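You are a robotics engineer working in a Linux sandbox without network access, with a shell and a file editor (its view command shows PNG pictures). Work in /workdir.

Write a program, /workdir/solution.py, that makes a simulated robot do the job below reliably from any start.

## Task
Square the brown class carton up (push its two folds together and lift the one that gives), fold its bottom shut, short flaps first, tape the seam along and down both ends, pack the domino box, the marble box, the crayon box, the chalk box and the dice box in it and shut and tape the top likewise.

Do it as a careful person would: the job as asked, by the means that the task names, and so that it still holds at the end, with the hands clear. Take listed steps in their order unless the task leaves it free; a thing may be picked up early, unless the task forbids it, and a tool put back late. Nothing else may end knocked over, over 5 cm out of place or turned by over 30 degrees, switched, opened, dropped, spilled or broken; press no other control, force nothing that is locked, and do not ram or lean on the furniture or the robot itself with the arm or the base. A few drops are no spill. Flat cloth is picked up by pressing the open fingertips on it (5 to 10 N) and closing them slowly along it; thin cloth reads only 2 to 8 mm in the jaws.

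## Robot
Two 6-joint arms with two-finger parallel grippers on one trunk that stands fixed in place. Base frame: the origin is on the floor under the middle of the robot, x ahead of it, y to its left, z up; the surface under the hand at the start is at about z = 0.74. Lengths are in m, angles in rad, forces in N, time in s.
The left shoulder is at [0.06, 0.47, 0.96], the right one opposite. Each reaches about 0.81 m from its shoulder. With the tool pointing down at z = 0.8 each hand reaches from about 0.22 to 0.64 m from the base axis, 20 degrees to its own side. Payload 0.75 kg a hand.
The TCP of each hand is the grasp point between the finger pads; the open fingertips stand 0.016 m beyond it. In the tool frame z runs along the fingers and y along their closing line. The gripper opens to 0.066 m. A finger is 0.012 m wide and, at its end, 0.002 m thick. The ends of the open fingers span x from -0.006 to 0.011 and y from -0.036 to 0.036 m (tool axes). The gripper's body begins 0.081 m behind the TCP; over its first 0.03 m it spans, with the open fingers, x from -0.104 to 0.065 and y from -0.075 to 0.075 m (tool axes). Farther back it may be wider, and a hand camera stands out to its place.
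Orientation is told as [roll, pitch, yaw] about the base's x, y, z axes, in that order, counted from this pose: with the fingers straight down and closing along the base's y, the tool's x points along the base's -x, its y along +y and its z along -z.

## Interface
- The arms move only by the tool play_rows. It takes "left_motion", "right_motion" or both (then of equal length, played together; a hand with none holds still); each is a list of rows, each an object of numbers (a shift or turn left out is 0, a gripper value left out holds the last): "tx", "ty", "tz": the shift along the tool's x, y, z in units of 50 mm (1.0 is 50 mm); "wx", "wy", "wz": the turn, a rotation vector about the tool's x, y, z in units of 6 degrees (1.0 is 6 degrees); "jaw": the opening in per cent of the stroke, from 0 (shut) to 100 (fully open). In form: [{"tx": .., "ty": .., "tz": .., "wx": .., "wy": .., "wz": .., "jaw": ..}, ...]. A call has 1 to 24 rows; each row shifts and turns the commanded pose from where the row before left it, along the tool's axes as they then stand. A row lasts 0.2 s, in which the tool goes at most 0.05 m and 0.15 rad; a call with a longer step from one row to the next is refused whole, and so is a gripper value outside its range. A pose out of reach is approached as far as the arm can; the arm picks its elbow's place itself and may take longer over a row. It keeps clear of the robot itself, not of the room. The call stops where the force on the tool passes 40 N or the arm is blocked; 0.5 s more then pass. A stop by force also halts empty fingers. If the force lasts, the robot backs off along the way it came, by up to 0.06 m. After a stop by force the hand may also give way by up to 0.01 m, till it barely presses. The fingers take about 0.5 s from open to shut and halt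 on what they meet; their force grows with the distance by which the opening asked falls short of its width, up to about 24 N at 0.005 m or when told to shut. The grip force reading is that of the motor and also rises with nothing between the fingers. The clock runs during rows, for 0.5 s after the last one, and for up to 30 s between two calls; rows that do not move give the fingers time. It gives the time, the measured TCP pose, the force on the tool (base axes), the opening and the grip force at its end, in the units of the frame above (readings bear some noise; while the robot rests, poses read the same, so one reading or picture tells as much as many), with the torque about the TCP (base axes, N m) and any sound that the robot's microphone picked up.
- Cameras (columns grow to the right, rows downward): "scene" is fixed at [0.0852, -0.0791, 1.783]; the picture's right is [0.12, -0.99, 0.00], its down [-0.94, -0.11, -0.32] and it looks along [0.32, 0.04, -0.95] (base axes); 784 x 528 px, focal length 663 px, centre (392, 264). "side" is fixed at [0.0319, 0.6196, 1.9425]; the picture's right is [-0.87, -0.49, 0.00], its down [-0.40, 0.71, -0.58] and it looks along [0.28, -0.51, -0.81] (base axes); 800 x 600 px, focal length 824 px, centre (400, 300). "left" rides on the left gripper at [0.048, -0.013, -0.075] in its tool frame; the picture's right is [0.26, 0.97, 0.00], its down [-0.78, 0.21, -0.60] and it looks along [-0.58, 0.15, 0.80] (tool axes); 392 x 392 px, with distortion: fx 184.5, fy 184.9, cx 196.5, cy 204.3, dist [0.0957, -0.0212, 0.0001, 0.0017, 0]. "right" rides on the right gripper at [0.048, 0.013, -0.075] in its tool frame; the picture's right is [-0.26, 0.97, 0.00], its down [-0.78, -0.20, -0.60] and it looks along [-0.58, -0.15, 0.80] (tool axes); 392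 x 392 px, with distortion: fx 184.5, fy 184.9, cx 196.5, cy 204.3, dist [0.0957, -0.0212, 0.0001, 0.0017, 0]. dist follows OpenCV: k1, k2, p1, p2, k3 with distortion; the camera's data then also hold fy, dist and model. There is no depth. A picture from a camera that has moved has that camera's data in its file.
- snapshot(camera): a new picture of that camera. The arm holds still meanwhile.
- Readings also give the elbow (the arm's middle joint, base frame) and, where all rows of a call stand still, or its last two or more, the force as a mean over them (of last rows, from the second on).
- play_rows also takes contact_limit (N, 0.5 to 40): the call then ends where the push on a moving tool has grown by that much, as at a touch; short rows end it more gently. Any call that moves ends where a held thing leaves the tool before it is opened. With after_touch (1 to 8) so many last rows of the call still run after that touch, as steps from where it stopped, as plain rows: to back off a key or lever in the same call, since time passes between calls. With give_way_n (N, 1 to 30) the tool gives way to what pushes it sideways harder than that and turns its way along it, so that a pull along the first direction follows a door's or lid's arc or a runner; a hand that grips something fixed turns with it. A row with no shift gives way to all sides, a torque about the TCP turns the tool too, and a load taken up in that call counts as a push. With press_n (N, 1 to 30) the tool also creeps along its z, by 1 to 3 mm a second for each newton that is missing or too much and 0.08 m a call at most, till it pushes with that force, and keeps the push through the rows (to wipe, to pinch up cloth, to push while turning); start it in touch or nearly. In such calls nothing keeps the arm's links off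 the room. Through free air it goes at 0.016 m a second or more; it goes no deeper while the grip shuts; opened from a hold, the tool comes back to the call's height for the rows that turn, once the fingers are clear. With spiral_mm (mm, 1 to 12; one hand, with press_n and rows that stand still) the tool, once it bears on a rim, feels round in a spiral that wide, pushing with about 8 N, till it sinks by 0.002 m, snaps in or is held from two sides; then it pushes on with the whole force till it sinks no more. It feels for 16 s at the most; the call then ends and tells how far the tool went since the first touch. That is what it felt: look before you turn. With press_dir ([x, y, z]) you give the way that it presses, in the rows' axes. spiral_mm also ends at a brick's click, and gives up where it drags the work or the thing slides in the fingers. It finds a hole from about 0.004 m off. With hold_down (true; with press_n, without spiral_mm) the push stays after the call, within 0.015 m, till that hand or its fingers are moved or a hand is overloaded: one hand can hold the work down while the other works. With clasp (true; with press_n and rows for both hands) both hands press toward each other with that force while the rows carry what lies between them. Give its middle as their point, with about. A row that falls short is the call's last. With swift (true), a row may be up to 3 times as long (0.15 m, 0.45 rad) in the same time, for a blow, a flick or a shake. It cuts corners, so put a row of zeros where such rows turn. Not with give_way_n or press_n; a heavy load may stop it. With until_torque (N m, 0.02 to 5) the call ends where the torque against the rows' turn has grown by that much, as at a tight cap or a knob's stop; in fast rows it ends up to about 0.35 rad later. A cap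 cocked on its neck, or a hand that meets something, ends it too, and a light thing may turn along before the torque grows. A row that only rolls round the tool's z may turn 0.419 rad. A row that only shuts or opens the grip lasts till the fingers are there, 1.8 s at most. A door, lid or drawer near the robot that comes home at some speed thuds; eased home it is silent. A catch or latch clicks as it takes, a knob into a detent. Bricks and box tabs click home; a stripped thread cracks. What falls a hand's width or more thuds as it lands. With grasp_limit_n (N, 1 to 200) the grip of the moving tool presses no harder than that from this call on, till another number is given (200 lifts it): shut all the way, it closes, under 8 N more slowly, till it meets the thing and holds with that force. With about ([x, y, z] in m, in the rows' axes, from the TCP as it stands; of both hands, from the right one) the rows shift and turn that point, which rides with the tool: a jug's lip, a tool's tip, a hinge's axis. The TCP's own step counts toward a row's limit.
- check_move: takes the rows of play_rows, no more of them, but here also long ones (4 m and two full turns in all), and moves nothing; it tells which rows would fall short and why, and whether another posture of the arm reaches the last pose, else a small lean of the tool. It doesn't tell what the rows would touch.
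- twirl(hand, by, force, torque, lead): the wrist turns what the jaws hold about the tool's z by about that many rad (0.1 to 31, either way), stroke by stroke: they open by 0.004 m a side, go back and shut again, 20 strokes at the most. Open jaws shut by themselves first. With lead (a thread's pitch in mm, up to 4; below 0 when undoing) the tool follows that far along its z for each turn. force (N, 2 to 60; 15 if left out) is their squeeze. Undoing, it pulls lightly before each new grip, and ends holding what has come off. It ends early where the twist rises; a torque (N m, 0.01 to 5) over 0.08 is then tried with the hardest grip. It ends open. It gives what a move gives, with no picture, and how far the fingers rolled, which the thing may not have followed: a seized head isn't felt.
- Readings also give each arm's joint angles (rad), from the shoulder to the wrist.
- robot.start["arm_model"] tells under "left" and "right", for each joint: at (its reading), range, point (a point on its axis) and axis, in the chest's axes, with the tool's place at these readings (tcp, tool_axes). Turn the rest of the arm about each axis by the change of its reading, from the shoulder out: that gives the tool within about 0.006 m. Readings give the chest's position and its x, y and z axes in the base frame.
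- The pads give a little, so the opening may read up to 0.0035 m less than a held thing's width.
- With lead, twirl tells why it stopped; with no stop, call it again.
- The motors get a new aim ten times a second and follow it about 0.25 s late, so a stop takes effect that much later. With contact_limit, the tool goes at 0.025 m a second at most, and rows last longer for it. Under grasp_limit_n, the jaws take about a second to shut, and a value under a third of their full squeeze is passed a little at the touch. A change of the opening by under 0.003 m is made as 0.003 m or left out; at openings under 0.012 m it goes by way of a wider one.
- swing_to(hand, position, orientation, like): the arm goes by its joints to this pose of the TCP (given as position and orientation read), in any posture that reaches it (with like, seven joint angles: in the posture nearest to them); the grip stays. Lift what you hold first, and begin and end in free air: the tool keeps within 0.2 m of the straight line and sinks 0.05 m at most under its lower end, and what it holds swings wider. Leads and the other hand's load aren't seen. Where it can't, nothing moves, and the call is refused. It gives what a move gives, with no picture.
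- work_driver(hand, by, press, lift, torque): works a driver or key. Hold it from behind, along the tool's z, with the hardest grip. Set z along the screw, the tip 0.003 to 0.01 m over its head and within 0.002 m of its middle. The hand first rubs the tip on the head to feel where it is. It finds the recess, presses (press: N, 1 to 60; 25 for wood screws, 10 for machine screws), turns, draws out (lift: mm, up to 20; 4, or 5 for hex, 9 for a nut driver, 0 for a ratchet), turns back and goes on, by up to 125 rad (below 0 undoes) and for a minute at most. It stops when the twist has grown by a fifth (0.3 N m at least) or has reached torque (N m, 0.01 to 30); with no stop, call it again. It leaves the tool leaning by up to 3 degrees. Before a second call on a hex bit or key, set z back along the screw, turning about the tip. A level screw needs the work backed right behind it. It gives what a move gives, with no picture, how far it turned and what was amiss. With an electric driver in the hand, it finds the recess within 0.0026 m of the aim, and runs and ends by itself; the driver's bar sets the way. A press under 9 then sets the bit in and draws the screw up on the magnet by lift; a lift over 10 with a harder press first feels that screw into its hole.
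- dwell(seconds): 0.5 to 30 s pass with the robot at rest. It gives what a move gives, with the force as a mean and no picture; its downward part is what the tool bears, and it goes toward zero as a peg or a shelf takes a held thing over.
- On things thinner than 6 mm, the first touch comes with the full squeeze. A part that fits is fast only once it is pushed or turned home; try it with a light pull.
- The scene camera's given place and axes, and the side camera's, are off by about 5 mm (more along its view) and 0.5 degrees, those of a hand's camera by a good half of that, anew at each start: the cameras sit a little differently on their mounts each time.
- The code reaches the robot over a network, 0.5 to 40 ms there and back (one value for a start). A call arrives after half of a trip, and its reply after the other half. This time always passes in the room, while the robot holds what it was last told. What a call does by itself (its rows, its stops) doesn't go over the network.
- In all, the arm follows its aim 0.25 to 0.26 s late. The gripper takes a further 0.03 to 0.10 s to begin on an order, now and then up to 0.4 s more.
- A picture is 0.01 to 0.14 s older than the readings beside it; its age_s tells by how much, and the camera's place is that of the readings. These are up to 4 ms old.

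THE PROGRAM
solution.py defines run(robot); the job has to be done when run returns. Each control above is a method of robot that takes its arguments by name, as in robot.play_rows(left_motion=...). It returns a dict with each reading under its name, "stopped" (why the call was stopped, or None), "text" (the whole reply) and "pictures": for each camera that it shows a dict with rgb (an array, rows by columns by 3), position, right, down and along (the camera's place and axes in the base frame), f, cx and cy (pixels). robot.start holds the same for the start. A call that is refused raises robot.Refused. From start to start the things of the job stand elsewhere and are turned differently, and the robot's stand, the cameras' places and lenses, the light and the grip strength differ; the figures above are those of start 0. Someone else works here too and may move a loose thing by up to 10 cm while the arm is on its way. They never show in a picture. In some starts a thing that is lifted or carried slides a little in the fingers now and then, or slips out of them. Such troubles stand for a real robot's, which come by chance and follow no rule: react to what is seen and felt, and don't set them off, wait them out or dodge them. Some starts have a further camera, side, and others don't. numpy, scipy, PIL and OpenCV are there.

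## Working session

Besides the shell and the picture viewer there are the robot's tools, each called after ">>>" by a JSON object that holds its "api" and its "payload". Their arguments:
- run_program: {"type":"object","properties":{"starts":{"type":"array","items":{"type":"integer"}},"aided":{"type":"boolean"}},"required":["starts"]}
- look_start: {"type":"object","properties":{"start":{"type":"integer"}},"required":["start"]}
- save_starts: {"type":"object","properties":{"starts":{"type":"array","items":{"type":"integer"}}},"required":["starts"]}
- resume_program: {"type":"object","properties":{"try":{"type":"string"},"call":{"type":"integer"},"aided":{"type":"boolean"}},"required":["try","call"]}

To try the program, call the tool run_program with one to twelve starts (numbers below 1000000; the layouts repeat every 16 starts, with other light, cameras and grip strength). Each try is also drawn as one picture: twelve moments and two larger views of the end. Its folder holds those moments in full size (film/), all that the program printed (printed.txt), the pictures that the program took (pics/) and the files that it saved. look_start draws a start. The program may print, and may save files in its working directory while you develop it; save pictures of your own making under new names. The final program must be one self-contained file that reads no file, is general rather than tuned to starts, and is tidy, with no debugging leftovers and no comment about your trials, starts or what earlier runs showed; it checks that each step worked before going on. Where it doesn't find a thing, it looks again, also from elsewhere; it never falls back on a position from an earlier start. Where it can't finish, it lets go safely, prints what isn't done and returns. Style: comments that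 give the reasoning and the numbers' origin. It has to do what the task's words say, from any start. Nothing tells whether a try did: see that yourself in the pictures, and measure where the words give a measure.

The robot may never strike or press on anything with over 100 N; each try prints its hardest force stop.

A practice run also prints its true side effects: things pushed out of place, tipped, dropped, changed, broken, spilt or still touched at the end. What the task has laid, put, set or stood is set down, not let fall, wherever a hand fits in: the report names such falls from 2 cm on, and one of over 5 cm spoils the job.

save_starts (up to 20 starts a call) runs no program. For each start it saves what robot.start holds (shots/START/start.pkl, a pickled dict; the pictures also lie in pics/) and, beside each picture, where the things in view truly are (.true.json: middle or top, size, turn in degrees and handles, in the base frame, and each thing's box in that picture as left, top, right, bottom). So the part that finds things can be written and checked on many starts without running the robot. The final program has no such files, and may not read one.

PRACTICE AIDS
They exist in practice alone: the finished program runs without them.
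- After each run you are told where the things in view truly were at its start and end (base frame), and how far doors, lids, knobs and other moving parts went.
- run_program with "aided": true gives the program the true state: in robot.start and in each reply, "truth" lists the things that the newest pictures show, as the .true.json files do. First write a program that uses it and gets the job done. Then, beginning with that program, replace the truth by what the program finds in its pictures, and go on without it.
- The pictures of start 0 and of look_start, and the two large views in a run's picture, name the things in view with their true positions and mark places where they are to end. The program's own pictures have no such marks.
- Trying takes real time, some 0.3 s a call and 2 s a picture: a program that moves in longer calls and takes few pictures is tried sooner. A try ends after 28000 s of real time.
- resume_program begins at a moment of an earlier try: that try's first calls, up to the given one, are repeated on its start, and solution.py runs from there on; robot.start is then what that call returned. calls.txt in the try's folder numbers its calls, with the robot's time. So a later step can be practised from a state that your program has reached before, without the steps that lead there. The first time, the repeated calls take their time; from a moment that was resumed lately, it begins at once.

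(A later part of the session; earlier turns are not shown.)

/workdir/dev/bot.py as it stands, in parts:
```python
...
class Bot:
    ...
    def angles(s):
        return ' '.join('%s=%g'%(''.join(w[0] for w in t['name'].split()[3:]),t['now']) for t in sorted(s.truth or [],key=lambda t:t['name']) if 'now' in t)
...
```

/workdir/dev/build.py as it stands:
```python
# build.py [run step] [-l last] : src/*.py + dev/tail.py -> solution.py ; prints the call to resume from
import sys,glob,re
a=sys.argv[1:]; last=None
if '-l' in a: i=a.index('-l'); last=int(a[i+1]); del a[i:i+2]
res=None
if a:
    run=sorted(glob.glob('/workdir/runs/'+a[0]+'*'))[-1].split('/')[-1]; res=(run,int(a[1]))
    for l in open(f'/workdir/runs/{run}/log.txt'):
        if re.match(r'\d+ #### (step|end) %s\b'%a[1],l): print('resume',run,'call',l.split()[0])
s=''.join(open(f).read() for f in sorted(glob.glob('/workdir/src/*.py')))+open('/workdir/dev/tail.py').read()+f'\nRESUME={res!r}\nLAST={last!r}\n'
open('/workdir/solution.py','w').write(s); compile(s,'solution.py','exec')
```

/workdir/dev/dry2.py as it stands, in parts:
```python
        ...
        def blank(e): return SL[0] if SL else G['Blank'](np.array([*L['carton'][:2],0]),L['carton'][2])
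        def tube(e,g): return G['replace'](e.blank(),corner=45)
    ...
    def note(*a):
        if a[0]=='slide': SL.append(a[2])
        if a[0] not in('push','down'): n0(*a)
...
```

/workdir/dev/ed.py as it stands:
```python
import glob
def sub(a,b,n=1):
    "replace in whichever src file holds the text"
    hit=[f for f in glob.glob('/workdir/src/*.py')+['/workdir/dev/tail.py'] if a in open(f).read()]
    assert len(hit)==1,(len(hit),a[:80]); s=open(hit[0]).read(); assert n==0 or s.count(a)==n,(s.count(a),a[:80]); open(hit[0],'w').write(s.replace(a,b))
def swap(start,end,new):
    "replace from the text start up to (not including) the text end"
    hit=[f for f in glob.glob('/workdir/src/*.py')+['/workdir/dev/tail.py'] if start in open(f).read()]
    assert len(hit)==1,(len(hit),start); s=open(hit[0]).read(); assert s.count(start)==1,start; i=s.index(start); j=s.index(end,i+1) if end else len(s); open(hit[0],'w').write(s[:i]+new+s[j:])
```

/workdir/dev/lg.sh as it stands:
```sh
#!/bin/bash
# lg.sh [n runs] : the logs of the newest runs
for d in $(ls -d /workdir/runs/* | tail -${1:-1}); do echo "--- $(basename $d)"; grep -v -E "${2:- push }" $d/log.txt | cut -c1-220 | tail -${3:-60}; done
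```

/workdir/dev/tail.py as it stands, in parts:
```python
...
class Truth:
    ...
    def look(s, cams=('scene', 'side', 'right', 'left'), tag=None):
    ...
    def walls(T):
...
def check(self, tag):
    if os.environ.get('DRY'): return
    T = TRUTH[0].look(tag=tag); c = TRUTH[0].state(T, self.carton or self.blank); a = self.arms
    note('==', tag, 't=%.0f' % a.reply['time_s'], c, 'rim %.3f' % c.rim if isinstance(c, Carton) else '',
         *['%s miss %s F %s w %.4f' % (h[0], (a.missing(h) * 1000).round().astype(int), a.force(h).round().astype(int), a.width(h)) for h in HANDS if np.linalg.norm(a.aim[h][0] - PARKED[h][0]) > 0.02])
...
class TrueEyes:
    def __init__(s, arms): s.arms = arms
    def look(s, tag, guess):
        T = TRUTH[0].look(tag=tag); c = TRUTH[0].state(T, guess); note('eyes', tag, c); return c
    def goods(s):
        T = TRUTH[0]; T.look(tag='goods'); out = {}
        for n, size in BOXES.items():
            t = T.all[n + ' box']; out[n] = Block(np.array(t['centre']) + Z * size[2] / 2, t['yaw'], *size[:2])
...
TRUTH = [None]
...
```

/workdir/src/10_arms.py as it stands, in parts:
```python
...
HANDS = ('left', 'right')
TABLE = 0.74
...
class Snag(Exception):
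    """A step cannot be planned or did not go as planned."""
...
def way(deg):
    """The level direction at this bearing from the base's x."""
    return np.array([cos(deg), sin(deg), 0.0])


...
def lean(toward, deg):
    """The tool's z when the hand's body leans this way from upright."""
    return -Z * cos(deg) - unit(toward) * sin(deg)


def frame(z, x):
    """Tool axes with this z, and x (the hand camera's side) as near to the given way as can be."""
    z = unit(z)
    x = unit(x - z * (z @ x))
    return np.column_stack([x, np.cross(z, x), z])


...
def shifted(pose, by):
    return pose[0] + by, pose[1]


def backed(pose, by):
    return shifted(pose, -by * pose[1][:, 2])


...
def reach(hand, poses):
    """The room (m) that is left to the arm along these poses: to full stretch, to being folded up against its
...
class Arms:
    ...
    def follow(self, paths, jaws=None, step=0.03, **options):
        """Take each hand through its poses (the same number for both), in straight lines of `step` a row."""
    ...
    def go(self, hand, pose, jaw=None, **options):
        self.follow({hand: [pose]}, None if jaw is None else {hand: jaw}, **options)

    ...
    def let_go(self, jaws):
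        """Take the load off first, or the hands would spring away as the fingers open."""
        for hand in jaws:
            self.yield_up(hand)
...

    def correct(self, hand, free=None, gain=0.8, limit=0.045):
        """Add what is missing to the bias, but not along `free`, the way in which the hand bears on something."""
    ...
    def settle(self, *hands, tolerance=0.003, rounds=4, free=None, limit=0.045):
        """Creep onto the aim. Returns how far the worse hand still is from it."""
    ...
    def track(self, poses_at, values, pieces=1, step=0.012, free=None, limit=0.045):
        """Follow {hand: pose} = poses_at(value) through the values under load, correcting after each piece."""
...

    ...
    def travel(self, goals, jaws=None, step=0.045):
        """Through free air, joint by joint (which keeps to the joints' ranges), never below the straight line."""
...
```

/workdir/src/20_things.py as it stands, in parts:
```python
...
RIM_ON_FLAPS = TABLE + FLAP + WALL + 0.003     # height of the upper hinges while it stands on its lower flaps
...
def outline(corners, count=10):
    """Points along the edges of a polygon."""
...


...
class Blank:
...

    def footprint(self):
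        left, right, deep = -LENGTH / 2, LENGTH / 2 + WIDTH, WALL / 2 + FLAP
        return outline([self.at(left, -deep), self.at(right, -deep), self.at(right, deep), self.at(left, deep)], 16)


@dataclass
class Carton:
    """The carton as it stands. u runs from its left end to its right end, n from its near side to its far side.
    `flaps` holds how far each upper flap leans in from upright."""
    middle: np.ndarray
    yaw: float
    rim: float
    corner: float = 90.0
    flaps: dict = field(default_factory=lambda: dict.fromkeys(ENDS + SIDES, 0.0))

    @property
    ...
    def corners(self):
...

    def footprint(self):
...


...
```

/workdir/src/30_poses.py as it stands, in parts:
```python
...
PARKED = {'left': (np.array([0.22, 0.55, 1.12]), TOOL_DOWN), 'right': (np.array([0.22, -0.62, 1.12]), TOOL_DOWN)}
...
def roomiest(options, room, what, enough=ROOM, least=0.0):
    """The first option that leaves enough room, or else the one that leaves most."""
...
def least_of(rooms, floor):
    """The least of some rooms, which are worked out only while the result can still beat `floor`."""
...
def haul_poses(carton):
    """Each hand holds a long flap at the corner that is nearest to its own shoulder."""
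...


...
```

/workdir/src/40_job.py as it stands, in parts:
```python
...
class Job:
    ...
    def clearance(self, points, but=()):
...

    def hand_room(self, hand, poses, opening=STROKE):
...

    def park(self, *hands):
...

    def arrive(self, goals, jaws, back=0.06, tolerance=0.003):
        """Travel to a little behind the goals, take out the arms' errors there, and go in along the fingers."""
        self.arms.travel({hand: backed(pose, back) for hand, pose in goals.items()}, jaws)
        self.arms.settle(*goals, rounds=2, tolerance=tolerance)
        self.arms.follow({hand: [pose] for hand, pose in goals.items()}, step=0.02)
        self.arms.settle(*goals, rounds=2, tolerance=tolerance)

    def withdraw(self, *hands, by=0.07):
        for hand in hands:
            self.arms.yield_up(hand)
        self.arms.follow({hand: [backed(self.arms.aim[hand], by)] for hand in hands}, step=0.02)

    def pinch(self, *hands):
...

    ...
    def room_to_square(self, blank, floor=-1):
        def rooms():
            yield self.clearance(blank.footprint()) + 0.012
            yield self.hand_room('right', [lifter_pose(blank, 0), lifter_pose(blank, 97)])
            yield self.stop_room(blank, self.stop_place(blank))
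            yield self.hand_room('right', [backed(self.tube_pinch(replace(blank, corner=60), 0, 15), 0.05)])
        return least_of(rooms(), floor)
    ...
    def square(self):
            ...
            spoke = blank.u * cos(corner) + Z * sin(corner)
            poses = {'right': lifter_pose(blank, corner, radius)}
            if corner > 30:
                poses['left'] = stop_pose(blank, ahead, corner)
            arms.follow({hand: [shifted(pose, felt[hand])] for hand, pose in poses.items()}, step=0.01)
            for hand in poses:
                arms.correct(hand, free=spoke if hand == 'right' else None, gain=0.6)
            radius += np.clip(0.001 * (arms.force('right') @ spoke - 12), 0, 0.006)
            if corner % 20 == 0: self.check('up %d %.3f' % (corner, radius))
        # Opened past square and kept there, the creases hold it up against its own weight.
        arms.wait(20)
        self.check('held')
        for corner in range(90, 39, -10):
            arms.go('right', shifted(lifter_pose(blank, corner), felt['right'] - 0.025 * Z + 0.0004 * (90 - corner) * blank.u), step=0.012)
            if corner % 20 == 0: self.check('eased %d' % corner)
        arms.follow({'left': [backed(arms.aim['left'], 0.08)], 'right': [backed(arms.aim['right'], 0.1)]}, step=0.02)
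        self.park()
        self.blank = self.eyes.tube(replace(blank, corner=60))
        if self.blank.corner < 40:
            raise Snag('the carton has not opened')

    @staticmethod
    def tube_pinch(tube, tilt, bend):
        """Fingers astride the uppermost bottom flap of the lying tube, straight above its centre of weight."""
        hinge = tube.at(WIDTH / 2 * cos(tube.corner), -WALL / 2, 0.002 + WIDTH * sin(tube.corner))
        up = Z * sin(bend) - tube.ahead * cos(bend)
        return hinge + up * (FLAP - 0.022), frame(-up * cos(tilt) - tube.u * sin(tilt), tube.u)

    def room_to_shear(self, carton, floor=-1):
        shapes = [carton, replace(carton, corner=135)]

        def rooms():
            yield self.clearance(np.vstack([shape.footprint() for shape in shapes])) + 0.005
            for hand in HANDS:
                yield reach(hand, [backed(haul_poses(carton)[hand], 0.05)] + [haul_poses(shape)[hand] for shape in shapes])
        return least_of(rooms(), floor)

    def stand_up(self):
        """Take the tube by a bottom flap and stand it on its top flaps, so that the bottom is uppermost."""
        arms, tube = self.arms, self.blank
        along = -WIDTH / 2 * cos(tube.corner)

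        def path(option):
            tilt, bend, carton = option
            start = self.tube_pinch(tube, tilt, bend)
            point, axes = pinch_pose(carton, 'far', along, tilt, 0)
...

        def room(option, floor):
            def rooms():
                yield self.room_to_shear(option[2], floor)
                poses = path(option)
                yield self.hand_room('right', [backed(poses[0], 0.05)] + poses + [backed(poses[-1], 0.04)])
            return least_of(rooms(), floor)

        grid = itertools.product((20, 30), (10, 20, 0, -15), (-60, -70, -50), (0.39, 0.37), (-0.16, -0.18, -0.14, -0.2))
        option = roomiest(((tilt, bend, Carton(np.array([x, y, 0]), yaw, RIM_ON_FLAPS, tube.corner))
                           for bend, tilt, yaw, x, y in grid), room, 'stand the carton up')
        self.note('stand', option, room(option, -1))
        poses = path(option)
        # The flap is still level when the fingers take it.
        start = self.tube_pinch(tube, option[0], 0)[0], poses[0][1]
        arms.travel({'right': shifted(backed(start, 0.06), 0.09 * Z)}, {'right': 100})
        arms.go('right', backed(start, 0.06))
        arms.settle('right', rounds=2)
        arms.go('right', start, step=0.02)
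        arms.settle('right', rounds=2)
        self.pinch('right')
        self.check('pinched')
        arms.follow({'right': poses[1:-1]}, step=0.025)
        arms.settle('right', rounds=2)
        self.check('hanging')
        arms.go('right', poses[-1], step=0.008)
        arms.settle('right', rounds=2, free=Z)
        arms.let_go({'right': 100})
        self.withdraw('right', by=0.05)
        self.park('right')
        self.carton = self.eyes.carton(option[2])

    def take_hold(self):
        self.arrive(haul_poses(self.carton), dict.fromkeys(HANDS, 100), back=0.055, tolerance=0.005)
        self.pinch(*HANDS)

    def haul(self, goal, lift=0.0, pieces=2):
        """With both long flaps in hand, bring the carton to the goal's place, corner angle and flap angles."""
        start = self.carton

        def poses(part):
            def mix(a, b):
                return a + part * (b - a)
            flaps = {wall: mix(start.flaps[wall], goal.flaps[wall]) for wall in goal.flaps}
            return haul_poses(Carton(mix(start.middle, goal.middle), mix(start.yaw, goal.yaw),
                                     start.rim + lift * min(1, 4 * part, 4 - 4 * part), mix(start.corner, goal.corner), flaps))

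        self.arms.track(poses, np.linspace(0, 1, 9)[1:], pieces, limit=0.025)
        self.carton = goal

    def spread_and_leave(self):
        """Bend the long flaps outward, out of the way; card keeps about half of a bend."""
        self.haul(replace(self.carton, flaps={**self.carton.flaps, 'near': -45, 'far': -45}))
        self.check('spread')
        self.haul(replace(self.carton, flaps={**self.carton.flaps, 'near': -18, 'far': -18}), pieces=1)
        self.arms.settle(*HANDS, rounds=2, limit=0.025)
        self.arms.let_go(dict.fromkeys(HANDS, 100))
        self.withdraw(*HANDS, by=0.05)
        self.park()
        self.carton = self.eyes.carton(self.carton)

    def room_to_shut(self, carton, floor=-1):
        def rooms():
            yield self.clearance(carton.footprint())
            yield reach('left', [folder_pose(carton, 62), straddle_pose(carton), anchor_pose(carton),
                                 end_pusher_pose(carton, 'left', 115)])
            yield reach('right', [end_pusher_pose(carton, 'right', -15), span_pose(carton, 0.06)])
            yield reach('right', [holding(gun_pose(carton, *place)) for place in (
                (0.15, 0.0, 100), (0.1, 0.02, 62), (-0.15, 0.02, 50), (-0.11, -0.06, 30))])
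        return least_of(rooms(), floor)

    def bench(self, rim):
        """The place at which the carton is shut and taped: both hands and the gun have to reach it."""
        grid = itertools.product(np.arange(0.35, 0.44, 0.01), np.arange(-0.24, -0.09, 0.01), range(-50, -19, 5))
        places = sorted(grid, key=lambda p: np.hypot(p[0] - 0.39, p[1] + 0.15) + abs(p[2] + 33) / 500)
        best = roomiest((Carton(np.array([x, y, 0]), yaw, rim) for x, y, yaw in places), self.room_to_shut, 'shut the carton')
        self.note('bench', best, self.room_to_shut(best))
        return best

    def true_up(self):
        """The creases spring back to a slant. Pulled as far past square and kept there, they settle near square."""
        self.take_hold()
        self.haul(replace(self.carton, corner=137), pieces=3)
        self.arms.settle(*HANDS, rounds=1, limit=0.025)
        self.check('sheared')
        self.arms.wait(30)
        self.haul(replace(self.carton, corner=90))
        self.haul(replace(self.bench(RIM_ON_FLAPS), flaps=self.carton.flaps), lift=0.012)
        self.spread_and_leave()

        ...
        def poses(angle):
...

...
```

>>> {"api": "resume_program", "payload": {"try": "063_start12", "call": 102, "aided": true}}

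```text
start 12: the program ran to its end; ended at 135 s after 5 calls; force stops 0; side effects: none; picture: runs/064_start12/film.png
truly, at the start (base frame, m): domino box middle [0.512, 0.089, 0.767], turned 15.0 degrees; brown class carton inside top [0.352, -0.153, 0.828], turned -101.0 degrees; marble box middle [0.389, 0.036, 0.768], turned 8.0 degrees; crayon box middle [0.355, 0.203, 0.763], turned 10.0 degrees; chalk box middle [0.492, 0.187, 0.762], turned 17.0 degrees; dice box middle [0.375, 0.119, 0.765], turned 14.0 degrees; brown class carton left wall middle [0.402, -0.128, 0.749], turned to 2.0 degrees (shut 90.0, open 0.0); brown class carton left bottom flap middle [0.314, -0.11, 0.749], turned to 0.0 degrees (shut 90.0, open 0.0); brown class carton front bottom flap middle [0.304, -0.144, 0.742], turned to 0.0 degrees (shut 90.0, open 0.0); brown class carton left top flap middle [0.491, -0.145, 0.749], turned to 0.0 degrees (shut 90.0, open 0.0); brown class carton back wall middle [0.363, -0.329, 0.752], turned to 178.0 degrees (shut 90.0, open 0.0); brown class carton front top flap middle [0.488, -0.18, 0.742], turned to 0.0 degrees (shut 90.0, open 0.0); brown class carton back bottom flap middle [0.27, -0.31, 0.752], turned to 0.0 degrees (shut 90.0, open 0.0); brown class carton back top flap middle [0.455, -0.347, 0.752], turned to 0.0 degrees (shut 90.0, open 0.0); brown class carton right wall middle [0.356, -0.363, 0.745], turned to 2.0 degrees (shut 90.0, open 0.0); brown class carton right bottom flap middle [0.267, -0.346, 0.745], turned to -0.0 degrees (shut 90.0, open 0.0)
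truly, at the end (base frame, m): brown class carton middle [0.318, -0.235, 0.876], turned -49.0 degrees; domino box middle [0.512, 0.089, 0.767], turned 15.0 degrees; brown class carton inside top [0.384, -0.178, 0.921], turned -49.0 degrees; marble box middle [0.389, 0.036, 0.768], turned 7.0 degrees; crayon box middle [0.355, 0.203, 0.763], turned 10.0 degrees; chalk box middle [0.492, 0.187, 0.762], turned 17.0 degrees; dice box middle [0.375, 0.119, 0.765], turned 14.0 degrees; brown class carton front bottom flap middle [0.318, -0.235, 0.97], turned to -0.0 degrees (shut 90.0, open 0.0); brown class carton left bottom flap middle [0.326, -0.137, 0.966], turned to 1.4 degrees (shut 90.0, open 0.0); brown class carton right bottom flap middle [0.483, -0.322, 0.966], turned to 0.1 degrees (shut 90.0, open 0.0); brown class carton back bottom flap middle [0.49, -0.224, 0.97], turned to 1.4 degrees (shut 90.0, open 0.0); brown class carton left wall middle [0.326, -0.136, 0.876], turned to 52.3 degrees (shut 90.0, open 0.0); brown class carton right wall middle [0.483, -0.322, 0.876], turned to 52.3 degrees (shut 90.0, open 0.0); brown class carton back wall middle [0.491, -0.223, 0.876], turned to 127.7 degrees (shut 90.0, open 0.0); brown class carton left top flap middle [0.326, -0.135, 0.787], turned to -1.4 degrees (shut 90.0, open 0.0); brown class carton front top flap middle [0.319, -0.234, 0.783], turned to 2.0 degrees (shut 90.0, open 0.0)
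truly, parts that move: brown class carton left wall turns from 90 (shut) to 0 (open) degrees: 2 at the start, 2 to 112.5 on the way, 52.3 at the end; brown class carton left bottom flap turns from 90 (shut) to 0 (open) degrees: 0 at the start, 0 to 3.1 on the way, 1.4 at the end; brown class carton front bottom flap turns from 90 (shut) to 0 (open) degrees: 0 at the start, 0 to 0.6 on the way, -0 at the end; brown class carton left top flap turns from 90 (shut) to 0 (open) degrees: 0 at the start, -1.4 to 0 on the way, -1.4 at the end; brown class carton back wall turns from 90 (shut) to 0 (open) degrees: 178 at the start, 67.5 to 178 on the way, 127.7 at the end; brown class carton front top flap turns from 90 (shut) to 0 (open) degrees: 0 at the start, 0 to 2.4 on the way, 2 at the end; brown class carton back bottom flap turns from 90 (shut) to 0 (open) degrees: 0 at the start, -10.4 to 1.6 on the way, 1.4 at the end; brown class carton back top flap turns from 90 (shut) to 0 (open) degrees: 0 at the start, 0 to 2.1 on the way, -0 at the end
failed 4 Snag('the left arm does not reach [ 0.44 -0.14  0.99]')
```

```bash
cd /workdir && dev/lg.sh
```

```text
--- 064_start12
102 #### step 4 true_up t=126
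106 FAILED Snag('the left arm does not reach [ 0.44 -0.14  0.99]') command:214 < follow:220 < arrive:585 < take_hold:760 < true_up:808 < run:1006
107 == failed t=135 C(0.404,-0.229 y-49.8 c52 L1 R0 N-0 F1) rim 0.927 l miss [2 2 2] F [-3  4 -1] w 0.0661 r miss [-1 -1  0] F [-2 -1 -2] w 0.0658
```

```bash
cd /workdir && cat > /tmp/e.py <<'EOF'
import sys; sys.path.insert(0,'/workdir/dev')
from ed import *
sub("""    def footprint(self):
        return outline(self.corners() + Z * (TABLE - self.rim))
""","""    def footprint(self):
        return outline(self.corners() + Z * (TABLE - self.rim))

    def toward(self, goal, part):
        def mix(a, b):
            return a + part * (b - a)
        return Carton(mix(self.middle, goal.middle), mix(self.yaw, goal.yaw), mix(self.rim, goal.rim),
                      mix(self.corner, goal.corner), {wall: mix(self.flaps[wall], goal.flaps[wall]) for wall in goal.flaps})

    def nearby(self, reach=0.06, swing=20):
        \"\"\"This carton at places around its own, the nearest first.\"\"\"
        shifts, turns = np.arange(-reach, reach + 0.001, 0.01), np.arange(-swing, swing + 1, 5)
        grid = sorted(itertools.product(shifts, shifts, turns), key=lambda g: np.hypot(g[0], g[1]) + abs(g[2]) / 500)
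        return (replace(self, middle=self.middle + (x, y, 0), yaw=self.yaw + yaw) for x, y, yaw in grid)
""")
swap("    def room_to_shear(","    def stand_up(",'''    def room_to_hold(self, carton, floor=-1):
        def rooms():
            yield self.clearance(carton.footprint()) + 0.005
            for hand, pose in haul_poses(carton).items():
                yield reach(hand, [backed(pose, 0.03), pose])
        return least_of(rooms(), floor)

''')
sub("yield self.room_to_shear(option[2], floor)","yield self.room_to_hold(option[2], floor)")
swap("        grid = itertools.product((20, 30), (10, 20, 0, -15)","        self.note('stand'",'''        # Relieved of its own weight, the tube opens by some 10 degrees more.
        places = Carton(np.array([0.39, -0.16, 0]), -45, RIM_ON_FLAPS, tube.corner + 10).nearby(0.04)
        option = roomiest(((tilt, bend, carton) for carton in places for bend in (20, 30) for tilt in (10, 20, 0, -15)),
                          room, 'stand the carton up')
''')
swap("        def poses(part):\n            def mix","        self.arms.track(poses, np.linspace(0, 1, 9)",'''        def poses(part):
            carton = start.toward(goal, part)
            return haul_poses(replace(carton, rim=carton.rim + lift * min(1, 4 * part, 4 - 4 * part)))

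''')
swap("        grid = itertools.product(np.arange(0.35, 0.44","        self.note('bench'",'''        best = roomiest(Carton(np.array([0.39, -0.16, 0]), -35, rim).nearby(0.05, 15), self.room_to_shut, 'shut the carton')
''')
sub("""        self.take_hold()
        self.haul(replace(self.carton, corner=137), pieces=3)
""","""        start = self.carton
        goal = roomiest(replace(start, corner=137).nearby(), lambda goal, floor: least_of(
            (self.room_to_hold(start.toward(goal, part), floor) for part in (1, 0.6)), floor), 'pull the carton square')
        self.note('shear', self.room_to_hold(start), goal, self.room_to_hold(goal))
        self.take_hold()
        self.haul(goal, pieces=3)
""")
sub("""        self.arrive(haul_poses(self.carton), dict.fromkeys(HANDS, 100), back=0.055, tolerance=0.005)""","""        self.arrive(haul_poses(self.carton), dict.fromkeys(HANDS, 100), back=0.06, tolerance=0.005)""")
sub("self.eyes.tube(replace(blank, corner=60))","self.eyes.tube(replace(blank, corner=45))")
sub("self.blank.corner < 40","self.blank.corner < 30")
sub("self.tube_pinch(replace(blank, corner=60), 0, 15)","self.tube_pinch(replace(blank, corner=45), 0, 25)")
sub("            if corner % 20 == 0: self.check('up %d %.3f' % (corner, radius))\n","")
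sub("            if corner % 20 == 0: self.check('eased %d' % corner)\n","")
sub("for corner in range(90, 39, -10):","for corner in range(90, 29, -10):")
sub("reach(hand, [backed(pose, 0.03), pose])","reach(hand, [backed(pose, 0.05), pose])")
sub("back=0.06, tolerance=0.005)","back=0.05, tolerance=0.005)")
sub("def look(s, tag, guess):\n        T = TRUTH[0].look(tag=tag); c","""def look(s, tag, guess):
        T = TRUTH[0].look(tag=tag)
        if tag != 'blank' and not os.environ.get('DRY') and TRUTH[0].walls(T) is None and np.linalg.norm(s.arms.aim['right'][0] - PARKED['right'][0]) < 0.02:
            s.arms.travel({'right': (np.array([0.3, -0.32, 1.12]), frame(lean(way(-120), 25), way(-120)))}); T.update(TRUTH[0].look(['right'], tag=tag + '2')); s.arms.travel({'right': PARKED['right']})
        c""")
EOF
python3 /tmp/e.py && python3 dev/build.py 058 2 -l 7
```

```text
resume 058_start12 call 16
```

>>> {"api": "resume_program", "payload": {"try": "058_start12", "call": 16, "aided": true}}

```text
start 12: the program ran to its end; ended at 146 s after 94 calls; force stops 0; side effects: class goods was pushed out of place; picture: runs/065_start12/film.png
truly, at the start (base frame, m): domino box middle [0.512, 0.089, 0.767], turned 15.0 degrees; brown class carton inside top [0.352, -0.153, 0.828], turned -101.0 degrees; marble box middle [0.389, 0.036, 0.768], turned 8.0 degrees; crayon box middle [0.355, 0.203, 0.763], turned 10.0 degrees; chalk box middle [0.492, 0.187, 0.762], turned 17.0 degrees; dice box middle [0.375, 0.119, 0.765], turned 14.0 degrees; brown class carton left wall middle [0.402, -0.128, 0.749], turned to 2.0 degrees (shut 90.0, open 0.0); brown class carton left bottom flap middle [0.314, -0.11, 0.749], turned to 0.0 degrees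 (shut 90.0, open 0.0); brown class carton front bottom flap middle [0.304, -0.144, 0.742], turned to 0.0 degrees (shut 90.0, open 0.0); brown class carton left top flap middle [0.491, -0.145, 0.749], turned to 0.0 degrees (shut 90.0, open 0.0); brown class carton back wall middle [0.363, -0.329, 0.752], turned to 178.0 degrees (shut 90.0, open 0.0); brown class carton front top flap middle [0.488, -0.18, 0.742], turned to 0.0 degrees (shut 90.0, open 0.0); brown class carton back bottom flap middle [0.27, -0.31, 0.752], turned to 0.0 degrees (shut 90.0, open 0.0); brown class carton back top flap middle [0.455, -0.347, 0.752], turned to 0.0 degrees (shut 90.0, open 0.0); brown class carton right wall middle [0.356, -0.363, 0.745], turned to 2.0 degrees (shut 90.0, open 0.0); brown class carton right bottom flap middle [0.267, -0.346, 0.745], turned to -0.0 degrees (shut 90.0, open 0.0)
truly, at the end (base frame, m): brown class carton middle [0.308, -0.061, 0.876], turned -60.0 degrees; domino box middle [0.479, 0.137, 0.767], turned -2.0 degrees; marble box middle [0.346, 0.121, 0.768], turned -9.0 degrees; crayon box middle [0.361, 0.291, 0.763], turned -6.0 degrees; chalk box middle [0.488, 0.237, 0.762], turned 0.0 degrees; dice box middle [0.357, 0.205, 0.765], turned -3.0 degrees
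truly, parts that move: brown class carton left wall turns from 90 (shut) to 0 (open) degrees: 2 at the start, 2 to 113.2 on the way, 42.6 at the end; brown class carton left bottom flap turns from 90 (shut) to 0 (open) degrees: 0 at the start, 0 to 1.4 on the way, 1.2 at the end; brown class carton front bottom flap turns from 90 (shut) to 0 (open) degrees: 0 at the start, -1 to 0.8 on the way, -1 at the end; brown class carton left top flap turns from 90 (shut) to 0 (open) degrees: 0 at the start, 0 to 0.1 on the way, 0.1 at the end; brown class carton back wall turns from 90 (shut) to 0 (open) degrees: 178 at the start, 66.8 to 178 on the way, 137.4 at the end; brown class carton front top flap turns from 90 (shut) to 0 (open) degrees: 0 at the start, 0 to 2.3 on the way, 2.3 at the end; brown class carton back bottom flap turns from 90 (shut) to 0 (open) degrees: 0 at the start, -21.1 to 0 on the way, -3.9 at the end; brown class carton back top flap turns from 90 (shut) to 0 (open) degrees: 0 at the start, 0 to 0.8 on the way, 0.4 at the end
failed 4 Snag('there is no room to pull the carton square')
```

```bash
cd /workdir && dev/lg.sh
```

```text
--- 065_start12
16 #### step 2 square t=23
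28 down [ 0.402 -0.058  0.754] [-4.3  7.3  6.3] [ 0.337 -0.51   0.758] [-1.7 -0.2 10.2]
64 == held t=88 B(0.407,-0.159 y-102.3 c113)  l miss [ 0  1 -5] F [ 2  0 -2] w 0.0000 r miss [ -2  -2 -14] F [ 0 -2  0] w 0.0661
80 eyes tube B(0.406,-0.149 y-102.1 c48)
80 #### step 3 stand_up t=108
80 stand (20 30 C(0.380,-0.160 y-55.0 c58 L0 R0 N0 F0)) 0.028
87 == pinched t=119 B(0.410,-0.131 y-106.3 c32)  r miss [-2  1  0] F [-2 -4  2] w 0.0043
91 == hanging t=125 C(0.382,-0.098 y-56.0 c20 L1 R0 N-1 F-2) rim 0.927 r miss [ 15 -14  14] F [4 3 4] w 0.0026
106 eyes carton C(0.390,-0.086 y-60.7 c43 L1 R0 N-1 F-4)
106 #### step 4 true_up t=145
106 FAILED Snag('there is no room to pull the carton square') roomiest:493 < true_up:813 < run:1017
110 == failed t=145 C(0.391,-0.087 y-60.0 c43 Lnan Rnan Nnan Fnan) rim 0.926
```

```bash
cd /workdir && cat > /tmp/e.py <<'EOF'
import sys; sys.path.insert(0,'/workdir/dev')
from ed import *
swap("        def room(option, floor):\n            def rooms():\n                yield self.room_to_hold(option[2]","    def room_to_shut(",'''        def room(option, floor):
            def rooms():
                yield self.clearance(option[2].footprint()) / 2.5       # it lands blind, give or take 4 cm
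                poses = path(option)
                yield self.hand_room('right', [backed(poses[0], 0.05)] + poses + [backed(poses[-1], 0.04)])
            return least_of(rooms(), floor)

        # Relieved of its own weight, the tube opens by some 10 degrees more.
        places = Carton(np.array([0.4, -0.22, 0]), -70, RIM_ON_FLAPS, tube.corner + 10).nearby(0.04, 10)
        option = roomiest(((tilt, bend, carton) for carton in places for bend in (20, 30) for tilt in (10, 20, 0, -15)),
                          room, 'stand the carton up')
        self.note('stand', option, room(option, -1))
        poses = path(option)
        # The flap is level when the fingers go round it. They bend it up, or their grip would press the tube flat.
        start = self.tube_pinch(tube, option[0], 0)[0], poses[0][1]
        arms.travel({'right': shifted(backed(start, 0.06), 0.09 * Z)}, {'right': 100})
        arms.go('right', backed(start, 0.06))
        arms.settle('right', rounds=2)
        arms.go('right', start, step=0.02)
        arms.go('right', shifted(poses[0], 0.004 * Z), step=0.012)
        arms.settle('right', rounds=2)
        self.pinch('right')
        self.check('pinched')
        arms.follow({'right': poses[1:-1]}, step=0.025)
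        arms.settle('right', rounds=2)
        self.check('hanging')
        arms.go('right', poses[-1], step=0.008)
        arms.settle('right', rounds=2, free=Z)
        self.leave(option[2], 'right')

    def leave(self, carton, *hands):
        """Let go of the carton, which should now be like this, and see how it is."""
        self.arms.let_go(dict.fromkeys(hands, 100))
        self.withdraw(*hands, by=0.05)
        self.park(*hands)
        self.carton = self.eyes.carton(carton)

    def take_hold(self, hands=HANDS):
        poses = haul_poses(self.carton)
        self.arrive({hand: poses[hand] for hand in hands}, dict.fromkeys(hands, 100), back=0.05, tolerance=0.005)
        self.pinch(*hands)

    def haul(self, goal, hands=HANDS, lift=0.0, pieces=2):
        """With the long flaps in hand, bring the carton to the goal's place, corner angle and flap angles."""
        start = self.carton

        def poses(part):
            carton = start.toward(goal, part)
            both = haul_poses(replace(carton, rim=carton.rim + lift * min(1, 4 * part, 4 - 4 * part)))
            return {hand: both[hand] for hand in hands}

        self.arms.track(poses, np.linspace(0, 1, 9)[1:], pieces, limit=0.025)
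        self.carton = goal

    def fetch(self):
        """Have the right hand drag the carton to where the left hand can take hold of it too."""
        for _ in range(3):
            if self.room_to_hold(self.carton) > 0.012:
                return
            places = replace(self.carton, middle=np.array([0.38, -0.16, 0]), yaw=-45).nearby(0.04)
            goal = roomiest(places, self.room_to_hold, 'hold the carton', enough=0.03)
            self.note('fetch', goal, self.room_to_hold(goal))
            self.take_hold(['right'])
            self.haul(goal, ['right'], pieces=3)
            self.arms.settle('right', rounds=2, limit=0.025)
            self.leave(goal, 'right')
        raise Snag('the carton is out of the left hand\\'s reach')

    def spread_and_leave(self):
        """Bend the long flaps outward, out of the way; card keeps about half of a bend."""
        self.haul(replace(self.carton, flaps={**self.carton.flaps, 'near': -45, 'far': -45}))
        self.check('spread')
        self.haul(replace(self.carton, flaps={**self.carton.flaps, 'near': -18, 'far': -18}), pieces=1)
        self.arms.settle(*HANDS, rounds=2, limit=0.025)
        self.leave(self.carton, *HANDS)

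''')
sub("""        start = self.carton
        goal = roomiest(replace(start, corner=137)""","""        self.fetch()
        start = self.carton
        goal = roomiest(replace(start, corner=137)""")
EOF
python3 /tmp/e.py && python3 dev/build.py 065 3 -l 7
```

```text
resume 065_start12 call 80
```

>>> {"api": "resume_program", "payload": {"try": "065_start12", "call": 80, "aided": true}}

```text
start 12: the program ran to its end; ended at 173 s after 47 calls; force stops 0; side effects: class carton front bottom is still touched; class carton left bottom is still touched; picture: runs/066_start12/film.png
truly, at the start (base frame, m): domino box middle [0.512, 0.089, 0.767], turned 15.0 degrees; brown class carton inside top [0.352, -0.153, 0.828], turned -101.0 degrees; marble box middle [0.389, 0.036, 0.768], turned 8.0 degrees; crayon box middle [0.355, 0.203, 0.763], turned 10.0 degrees; chalk box middle [0.492, 0.187, 0.762], turned 17.0 degrees; dice box middle [0.375, 0.119, 0.765], turned 14.0 degrees; brown class carton left wall middle [0.402, -0.128, 0.749], turned to 2.0 degrees (shut 90.0, open 0.0); brown class carton left bottom flap middle [0.314, -0.11, 0.749], turned to 0.0 degrees (shut 90.0, open 0.0); brown class carton front bottom flap middle [0.304, -0.144, 0.742], turned to 0.0 degrees (shut 90.0, open 0.0); brown class carton left top flap middle [0.491, -0.145, 0.749], turned to 0.0 degrees (shut 90.0, open 0.0); brown class carton back wall middle [0.363, -0.329, 0.752], turned to 178.0 degrees (shut 90.0, open 0.0); brown class carton front top flap middle [0.488, -0.18, 0.742], turned to 0.0 degrees (shut 90.0, open 0.0); brown class carton back bottom flap middle [0.27, -0.31, 0.752], turned to 0.0 degrees (shut 90.0, open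 0.0); brown class carton back top flap middle [0.455, -0.347, 0.752], turned to 0.0 degrees (shut 90.0, open 0.0); brown class carton right wall middle [0.356, -0.363, 0.745], turned to 2.0 degrees (shut 90.0, open 0.0); brown class carton right bottom flap middle [0.267, -0.346, 0.745], turned to -0.0 degrees (shut 90.0, open 0.0)
truly, at the end (base frame, m): brown class carton middle [0.33, -0.185, 0.877], turned -57.0 degrees; domino box middle [0.512, 0.089, 0.767], turned 15.0 degrees; brown class carton inside top [0.403, -0.138, 0.921], turned -57.0 degrees; marble box middle [0.389, 0.036, 0.768], turned 7.0 degrees; crayon box middle [0.355, 0.203, 0.763], turned 10.0 degrees; chalk box middle [0.492, 0.187, 0.762], turned 17.0 degrees; dice box middle [0.375, 0.119, 0.765], turned 14.0 degrees; brown class carton front bottom flap middle [0.329, -0.185, 0.971], turned to -1.1 degrees (shut 90.0, open 0.0); brown class carton left bottom flap middle [0.351, -0.083, 0.967], turned to 1.1 degrees (shut 90.0, open 0.0); brown class carton back bottom flap middle [0.503, -0.185, 0.97], turned to 0.6 degrees (shut 90.0, open 0.0); brown class carton right bottom flap middle [0.481, -0.287, 0.967], turned to 0.1 degrees (shut 90.0, open 0.0); brown class carton left wall middle [0.351, -0.082, 0.877], turned to 56.3 degrees (shut 90.0, open 0.0); brown class carton back wall middle [0.503, -0.185, 0.877], turned to 123.7 degrees (shut 90.0, open 0.0); brown class carton right wall middle [0.482, -0.287, 0.877], turned to 56.3 degrees (shut 90.0, open 0.0); brown class carton front top flap middle [0.33, -0.184, 0.783], turned to 0.2 degrees (shut 90.0, open 0.0); brown class carton left top flap middle [0.351, -0.081, 0.787], turned to -0.9 degrees (shut 90.0,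 open 0.0)
truly, parts that move: brown class carton left wall turns from 90 (shut) to 0 (open) degrees: 2 at the start, 2 to 113.2 on the way, 56.3 at the end; brown class carton left bottom flap turns from 90 (shut) to 0 (open) degrees: 0 at the start, 0 to 2.1 on the way, 1.1 at the end; brown class carton front bottom flap turns from 90 (shut) to 0 (open) degrees: 0 at the start, -1.2 to 0.8 on the way, -1.1 at the end; brown class carton left top flap turns from 90 (shut) to 0 (open) degrees: 0 at the start, -0.9 to 0.1 on the way, -0.9 at the end; brown class carton back wall turns from 90 (shut) to 0 (open) degrees: 178 at the start, 66.8 to 178 on the way, 123.7 at the end; brown class carton front top flap turns from 90 (shut) to 0 (open) degrees: 0 at the start, -0.5 to 2.1 on the way, 0.2 at the end; brown class carton back bottom flap turns from 90 (shut) to 0 (open) degrees: 0 at the start, -13.1 to 1.9 on the way, 0.6 at the end; brown class carton back top flap turns from 90 (shut) to 0 (open) degrees: 0 at the start, 0 to 1.8 on the way, 1.3 at the end
failed 4 Snag('the left hand has no flap in its fingers')
```

```bash
cd /workdir && dev/lg.sh
```

```text
--- 066_start12
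80 #### step 3 stand_up t=108
80 stand (10 30 C(0.400,-0.220 y-70.0 c58 L0 R0 N0 F0)) 0.029
88 == pinched t=120 B(0.408,-0.129 y-104.1 c37)  r miss [-1  1  0] F [0 0 0] w 0.0041
91 == hanging t=124 C(0.410,-0.206 y-75.2 c48 L0 R0 N1 F-2) rim 0.935 r miss [-1  1 -2] F [-3 -2 -1] w 0.0026
102 eyes carton C(0.403,-0.215 y-73.8 c56 Lnan R0 Nnan Fnan)
102 #### step 4 true_up t=136
102 fetch C(0.390,-0.160 y-50.0 c56 L0 R0 N0 F0) 0.030
121 eyes carton C(0.397,-0.159 y-54.5 c58 L0 R0 N-1 F1)
121 shear 0.035 C(0.427,-0.219 y-54.5 c137 L0 R0 N-1 F1) 0.026
126 FAILED Snag('the left hand has no flap in its fingers') pinch:609 < take_hold:776 < true_up:835 < run:1036
127 == failed t=173 C(0.416,-0.185 y-57.4 c56 L1 R0 N-1 F1) rim 0.927 l miss [-1  1  1] F [-1  2 -1] w 0.0000 r miss [ 0 -1  1] F [-1 -1  0] w 0.0026
```

```bash
cd /workdir && ls runs/066_start12/pics | tail -12; cat dev/pk.py; python3 dev/pk.py 066 2 600 scene-1 side-1 left-1 right-1
```

```text
137_scene.json
137_scene.png
138_side.json
138_side.png
139_right.json
139_right.png
140_left.json
140_left.png
142_right.json
142_right.png
150_scene.json
150_scene.png
import sys,glob,cv2,numpy as np,os
# pk.py run cols size name[:x0,y0,x1,y1] ... : picks pictures (index from the end if negative: side-1) into v/m.png
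run=sorted(glob.glob('/workdir/runs/'+sys.argv[1]+'*'))[-1]; cols=int(sys.argv[2]); S=int(sys.argv[3]); ims=[]
import re
for a in sys.argv[4:]:
    nm,*c=a.split(':'); cam,i=re.match(r'([a-z]+)(-?\d+)',nm).groups()
    fs=[f for f in sorted(glob.glob(run+f'/pics/*_{cam}.png'),key=lambda f:int(os.path.basename(f).split('_')[0])) if not os.path.basename(f).startswith('000')]
    f=fs[int(i)]; im=cv2.imread(f)
    if c: x0,y0,x1,y1=map(int,c[0].split(',')); im=im[y0:y1,x0:x1]
    k=S/max(im.shape[:2]); im=cv2.resize(im,None,fx=k,fy=k,interpolation=cv2.INTER_CUBIC if k>1 else cv2.INTER_AREA)
    im=(255*(im/255.)**float(os.environ.get('GAM',0.8))).astype(np.uint8); cv2.putText(im,os.path.basename(f)[:-4],(3,14),0,0.5,(0,255,255),1); ims.append(im)
h=max(i.shape[0] for i in ims); w=max(i.shape[1] for i in ims)
out=np.zeros((h*((len(ims)+cols-1)//cols),w*cols,3),np.uint8)
for k,i in enumerate(ims): out[k//cols*h:k//cols*h+i.shape[0],k%cols*w:k%cols*w+i.shape[1]]=i
cv2.imwrite('/workdir/v/m.png',out)
```

View /workdir/v/m.png

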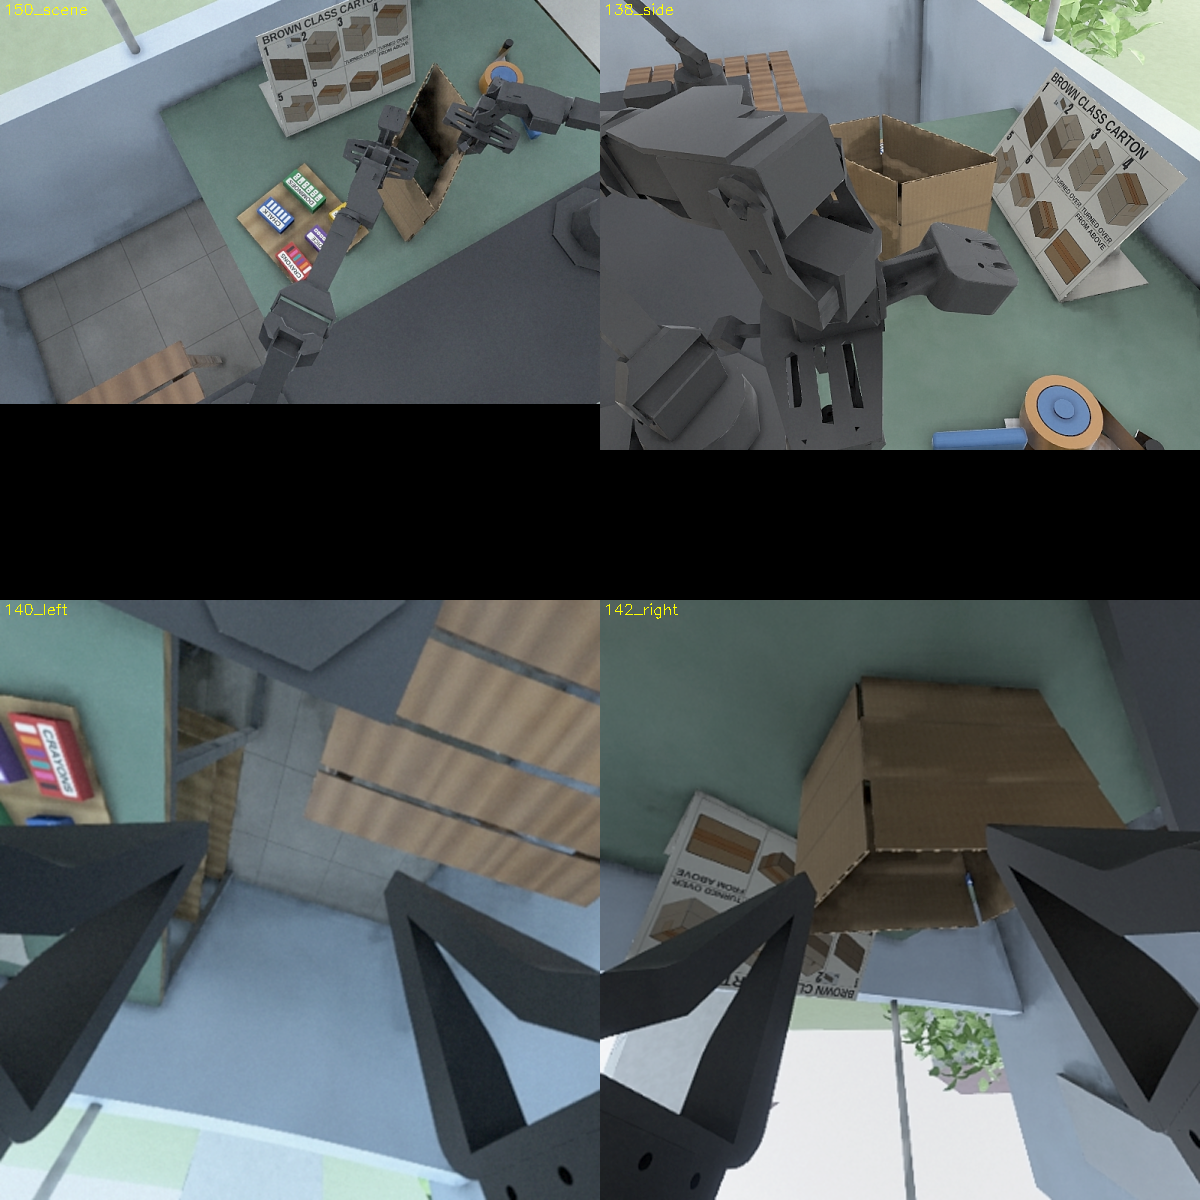

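```bash
cd /workdir && cat > /tmp/e.py <<'EOF'
import sys; sys.path.insert(0,'/workdir/dev')
from ed import *
swap("    def arrive(","    def withdraw(",'''    @staticmethod
    def clear_of(hand, pose, by):
        """The pose backed off along the fingers by this much, or as far as the arm allows."""
        return next((backed(pose, by * part) for part in (1, 0.85, 0.7, 0.55, 0.4) if reach(hand, [backed(pose, by * part)]) > 0.004), pose)

    def arrive(self, goals, jaws, back=0.05, tolerance=0.003):
        """Travel to well behind the goals, take out the arms' errors nearer to them, and go in along the fingers."""
        self.arms.travel({hand: self.clear_of(hand, pose, back + 0.06) for hand, pose in goals.items()}, jaws)
        for hand in goals:
            self.arms.correct(hand)
        self.arms.follow({hand: [self.clear_of(hand, pose, back)] for hand, pose in goals.items()}, step=0.025)
        self.arms.settle(*goals, rounds=2, tolerance=tolerance)
        self.arms.follow({hand: [pose] for hand, pose in goals.items()}, step=0.02)
        self.arms.settle(*goals, rounds=2, tolerance=tolerance)

''')
sub("self.arms.follow({hand: [backed(self.arms.aim[hand], by)] for hand in hands}, step=0.02)","self.arms.follow({hand: [self.clear_of(hand, self.arms.aim[hand], by)] for hand in hands}, step=0.02)")
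sub("def withdraw(self, *hands, by=0.07)","def withdraw(self, *hands, by=0.11)")
sub("self.withdraw(*hands, by=0.05)","self.withdraw(*hands)")
sub("self.withdraw(*HANDS, by=0.05)","self.withdraw(*HANDS)")
sub("dict.fromkeys(hands, 100), back=0.05, tolerance=0.005)","dict.fromkeys(hands, 100), tolerance=0.005)")
EOF
python3 /tmp/e.py && python3 dev/build.py 066 4 -l 7
```

```text
resume 066_start12 call 102
```

>>> {"api": "resume_program", "payload": {"try": "066_start12", "call": 102, "aided": true}}

```text
start 12: the program ran to its end; ended at 373 s after 124 calls; force stops 0; side effects: class carton back bottom is still touched; picture: runs/067_start12/film.png
truly, at the start (base frame, m): domino box middle [0.512, 0.089, 0.767], turned 15.0 degrees; brown class carton inside top [0.352, -0.153, 0.828], turned -101.0 degrees; marble box middle [0.389, 0.036, 0.768], turned 8.0 degrees; crayon box middle [0.355, 0.203, 0.763], turned 10.0 degrees; chalk box middle [0.492, 0.187, 0.762], turned 17.0 degrees; dice box middle [0.375, 0.119, 0.765], turned 14.0 degrees; brown class carton left wall middle [0.402, -0.128, 0.749], turned to 2.0 degrees (shut 90.0, open 0.0); brown class carton left bottom flap middle [0.314, -0.11, 0.749], turned to 0.0 degrees (shut 90.0, open 0.0); brown class carton front bottom flap middle [0.304, -0.144, 0.742], turned to 0.0 degrees (shut 90.0, open 0.0); brown class carton left top flap middle [0.491, -0.145, 0.749], turned to 0.0 degrees (shut 90.0, open 0.0); brown class carton back wall middle [0.363, -0.329, 0.752], turned to 178.0 degrees (shut 90.0, open 0.0); brown class carton front top flap middle [0.488, -0.18, 0.742], turned to 0.0 degrees (shut 90.0, open 0.0); brown class carton back bottom flap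 middle [0.27, -0.31, 0.752], turned to 0.0 degrees (shut 90.0, open 0.0); brown class carton back top flap middle [0.455, -0.347, 0.752], turned to 0.0 degrees (shut 90.0, open 0.0); brown class carton right wall middle [0.356, -0.363, 0.745], turned to 2.0 degrees (shut 90.0, open 0.0); brown class carton right bottom flap middle [0.267, -0.346, 0.745], turned to -0.0 degrees (shut 90.0, open 0.0)
truly, at the end (base frame, m): brown class carton middle [0.431, -0.199, 0.876], turned -10.0 degrees; domino box middle [0.512, 0.089, 0.767], turned 15.0 degrees; brown class carton inside top [0.446, -0.113, 0.92], turned -10.0 degrees; marble box middle [0.389, 0.036, 0.768], turned 7.0 degrees; crayon box middle [0.355, 0.203, 0.763], turned 10.0 degrees; chalk box middle [0.492, 0.187, 0.762], turned 17.0 degrees; dice box middle [0.375, 0.119, 0.765], turned 14.0 degrees; brown class carton left bottom flap middle [0.372, -0.102, 0.922], turned to 90.0 degrees (shut 90.0, open 0.0); brown class carton left wall middle [0.329, -0.093, 0.875], turned to 87.7 degrees (shut 90.0, open 0.0); brown class carton back bottom flap middle [0.46, -0.071, 0.925], turned to 90.3 degrees (shut 90.0, open 0.0); brown class carton front bottom flap middle [0.43, -0.204, 0.97], turned to -8.0 degrees (shut 90.0, open 0.0); brown class carton left top flap middle [0.33, -0.094, 0.785], turned to 1.4 degrees (shut 90.0, open 0.0); brown class carton back wall middle [0.467, -0.029, 0.874], turned to 92.3 degrees (shut 90.0, open 0.0); brown class carton right bottom flap middle [0.527, -0.126, 0.922], turned to 90.0 degrees (shut 90.0, open 0.0); brown class carton front top flap middle [0.431, -0.2, 0.783], turned to 0.2 degrees (shut 90.0, open 0.0); brown class carton right wall middle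 [0.569, -0.135, 0.875], turned to 87.7 degrees (shut 90.0, open 0.0)
truly, parts that move: brown class carton left wall turns from 90 (shut) to 0 (open) degrees: 2 at the start, 2 to 135 on the way, 87.7 at the end; brown class carton left bottom flap turns from 90 (shut) to 0 (open) degrees: 0 at the start, -12.1 to 129.9 on the way, 90 at the end; brown class carton front bottom flap turns from 90 (shut) to 0 (open) degrees: 0 at the start, -41.7 to 0.6 on the way, -8 at the end; brown class carton left top flap turns from 90 (shut) to 0 (open) degrees: 0 at the start, -0.9 to 1.6 on the way, 1.4 at the end; brown class carton back wall turns from 90 (shut) to 0 (open) degrees: 178 at the start, 45 to 178 on the way, 92.3 at the end; brown class carton front top flap turns from 90 (shut) to 0 (open) degrees: 0 at the start, -1.9 to 12.5 on the way, 0.2 at the end; brown class carton back bottom flap turns from 90 (shut) to 0 (open) degrees: 0 at the start, -48.5 to 90.3 on the way, 90.3 at the end; brown class carton back top flap turns from 90 (shut) to 0 (open) degrees: 0 at the start, -8.3 to 17.6 on the way, 13.2 at the end
```

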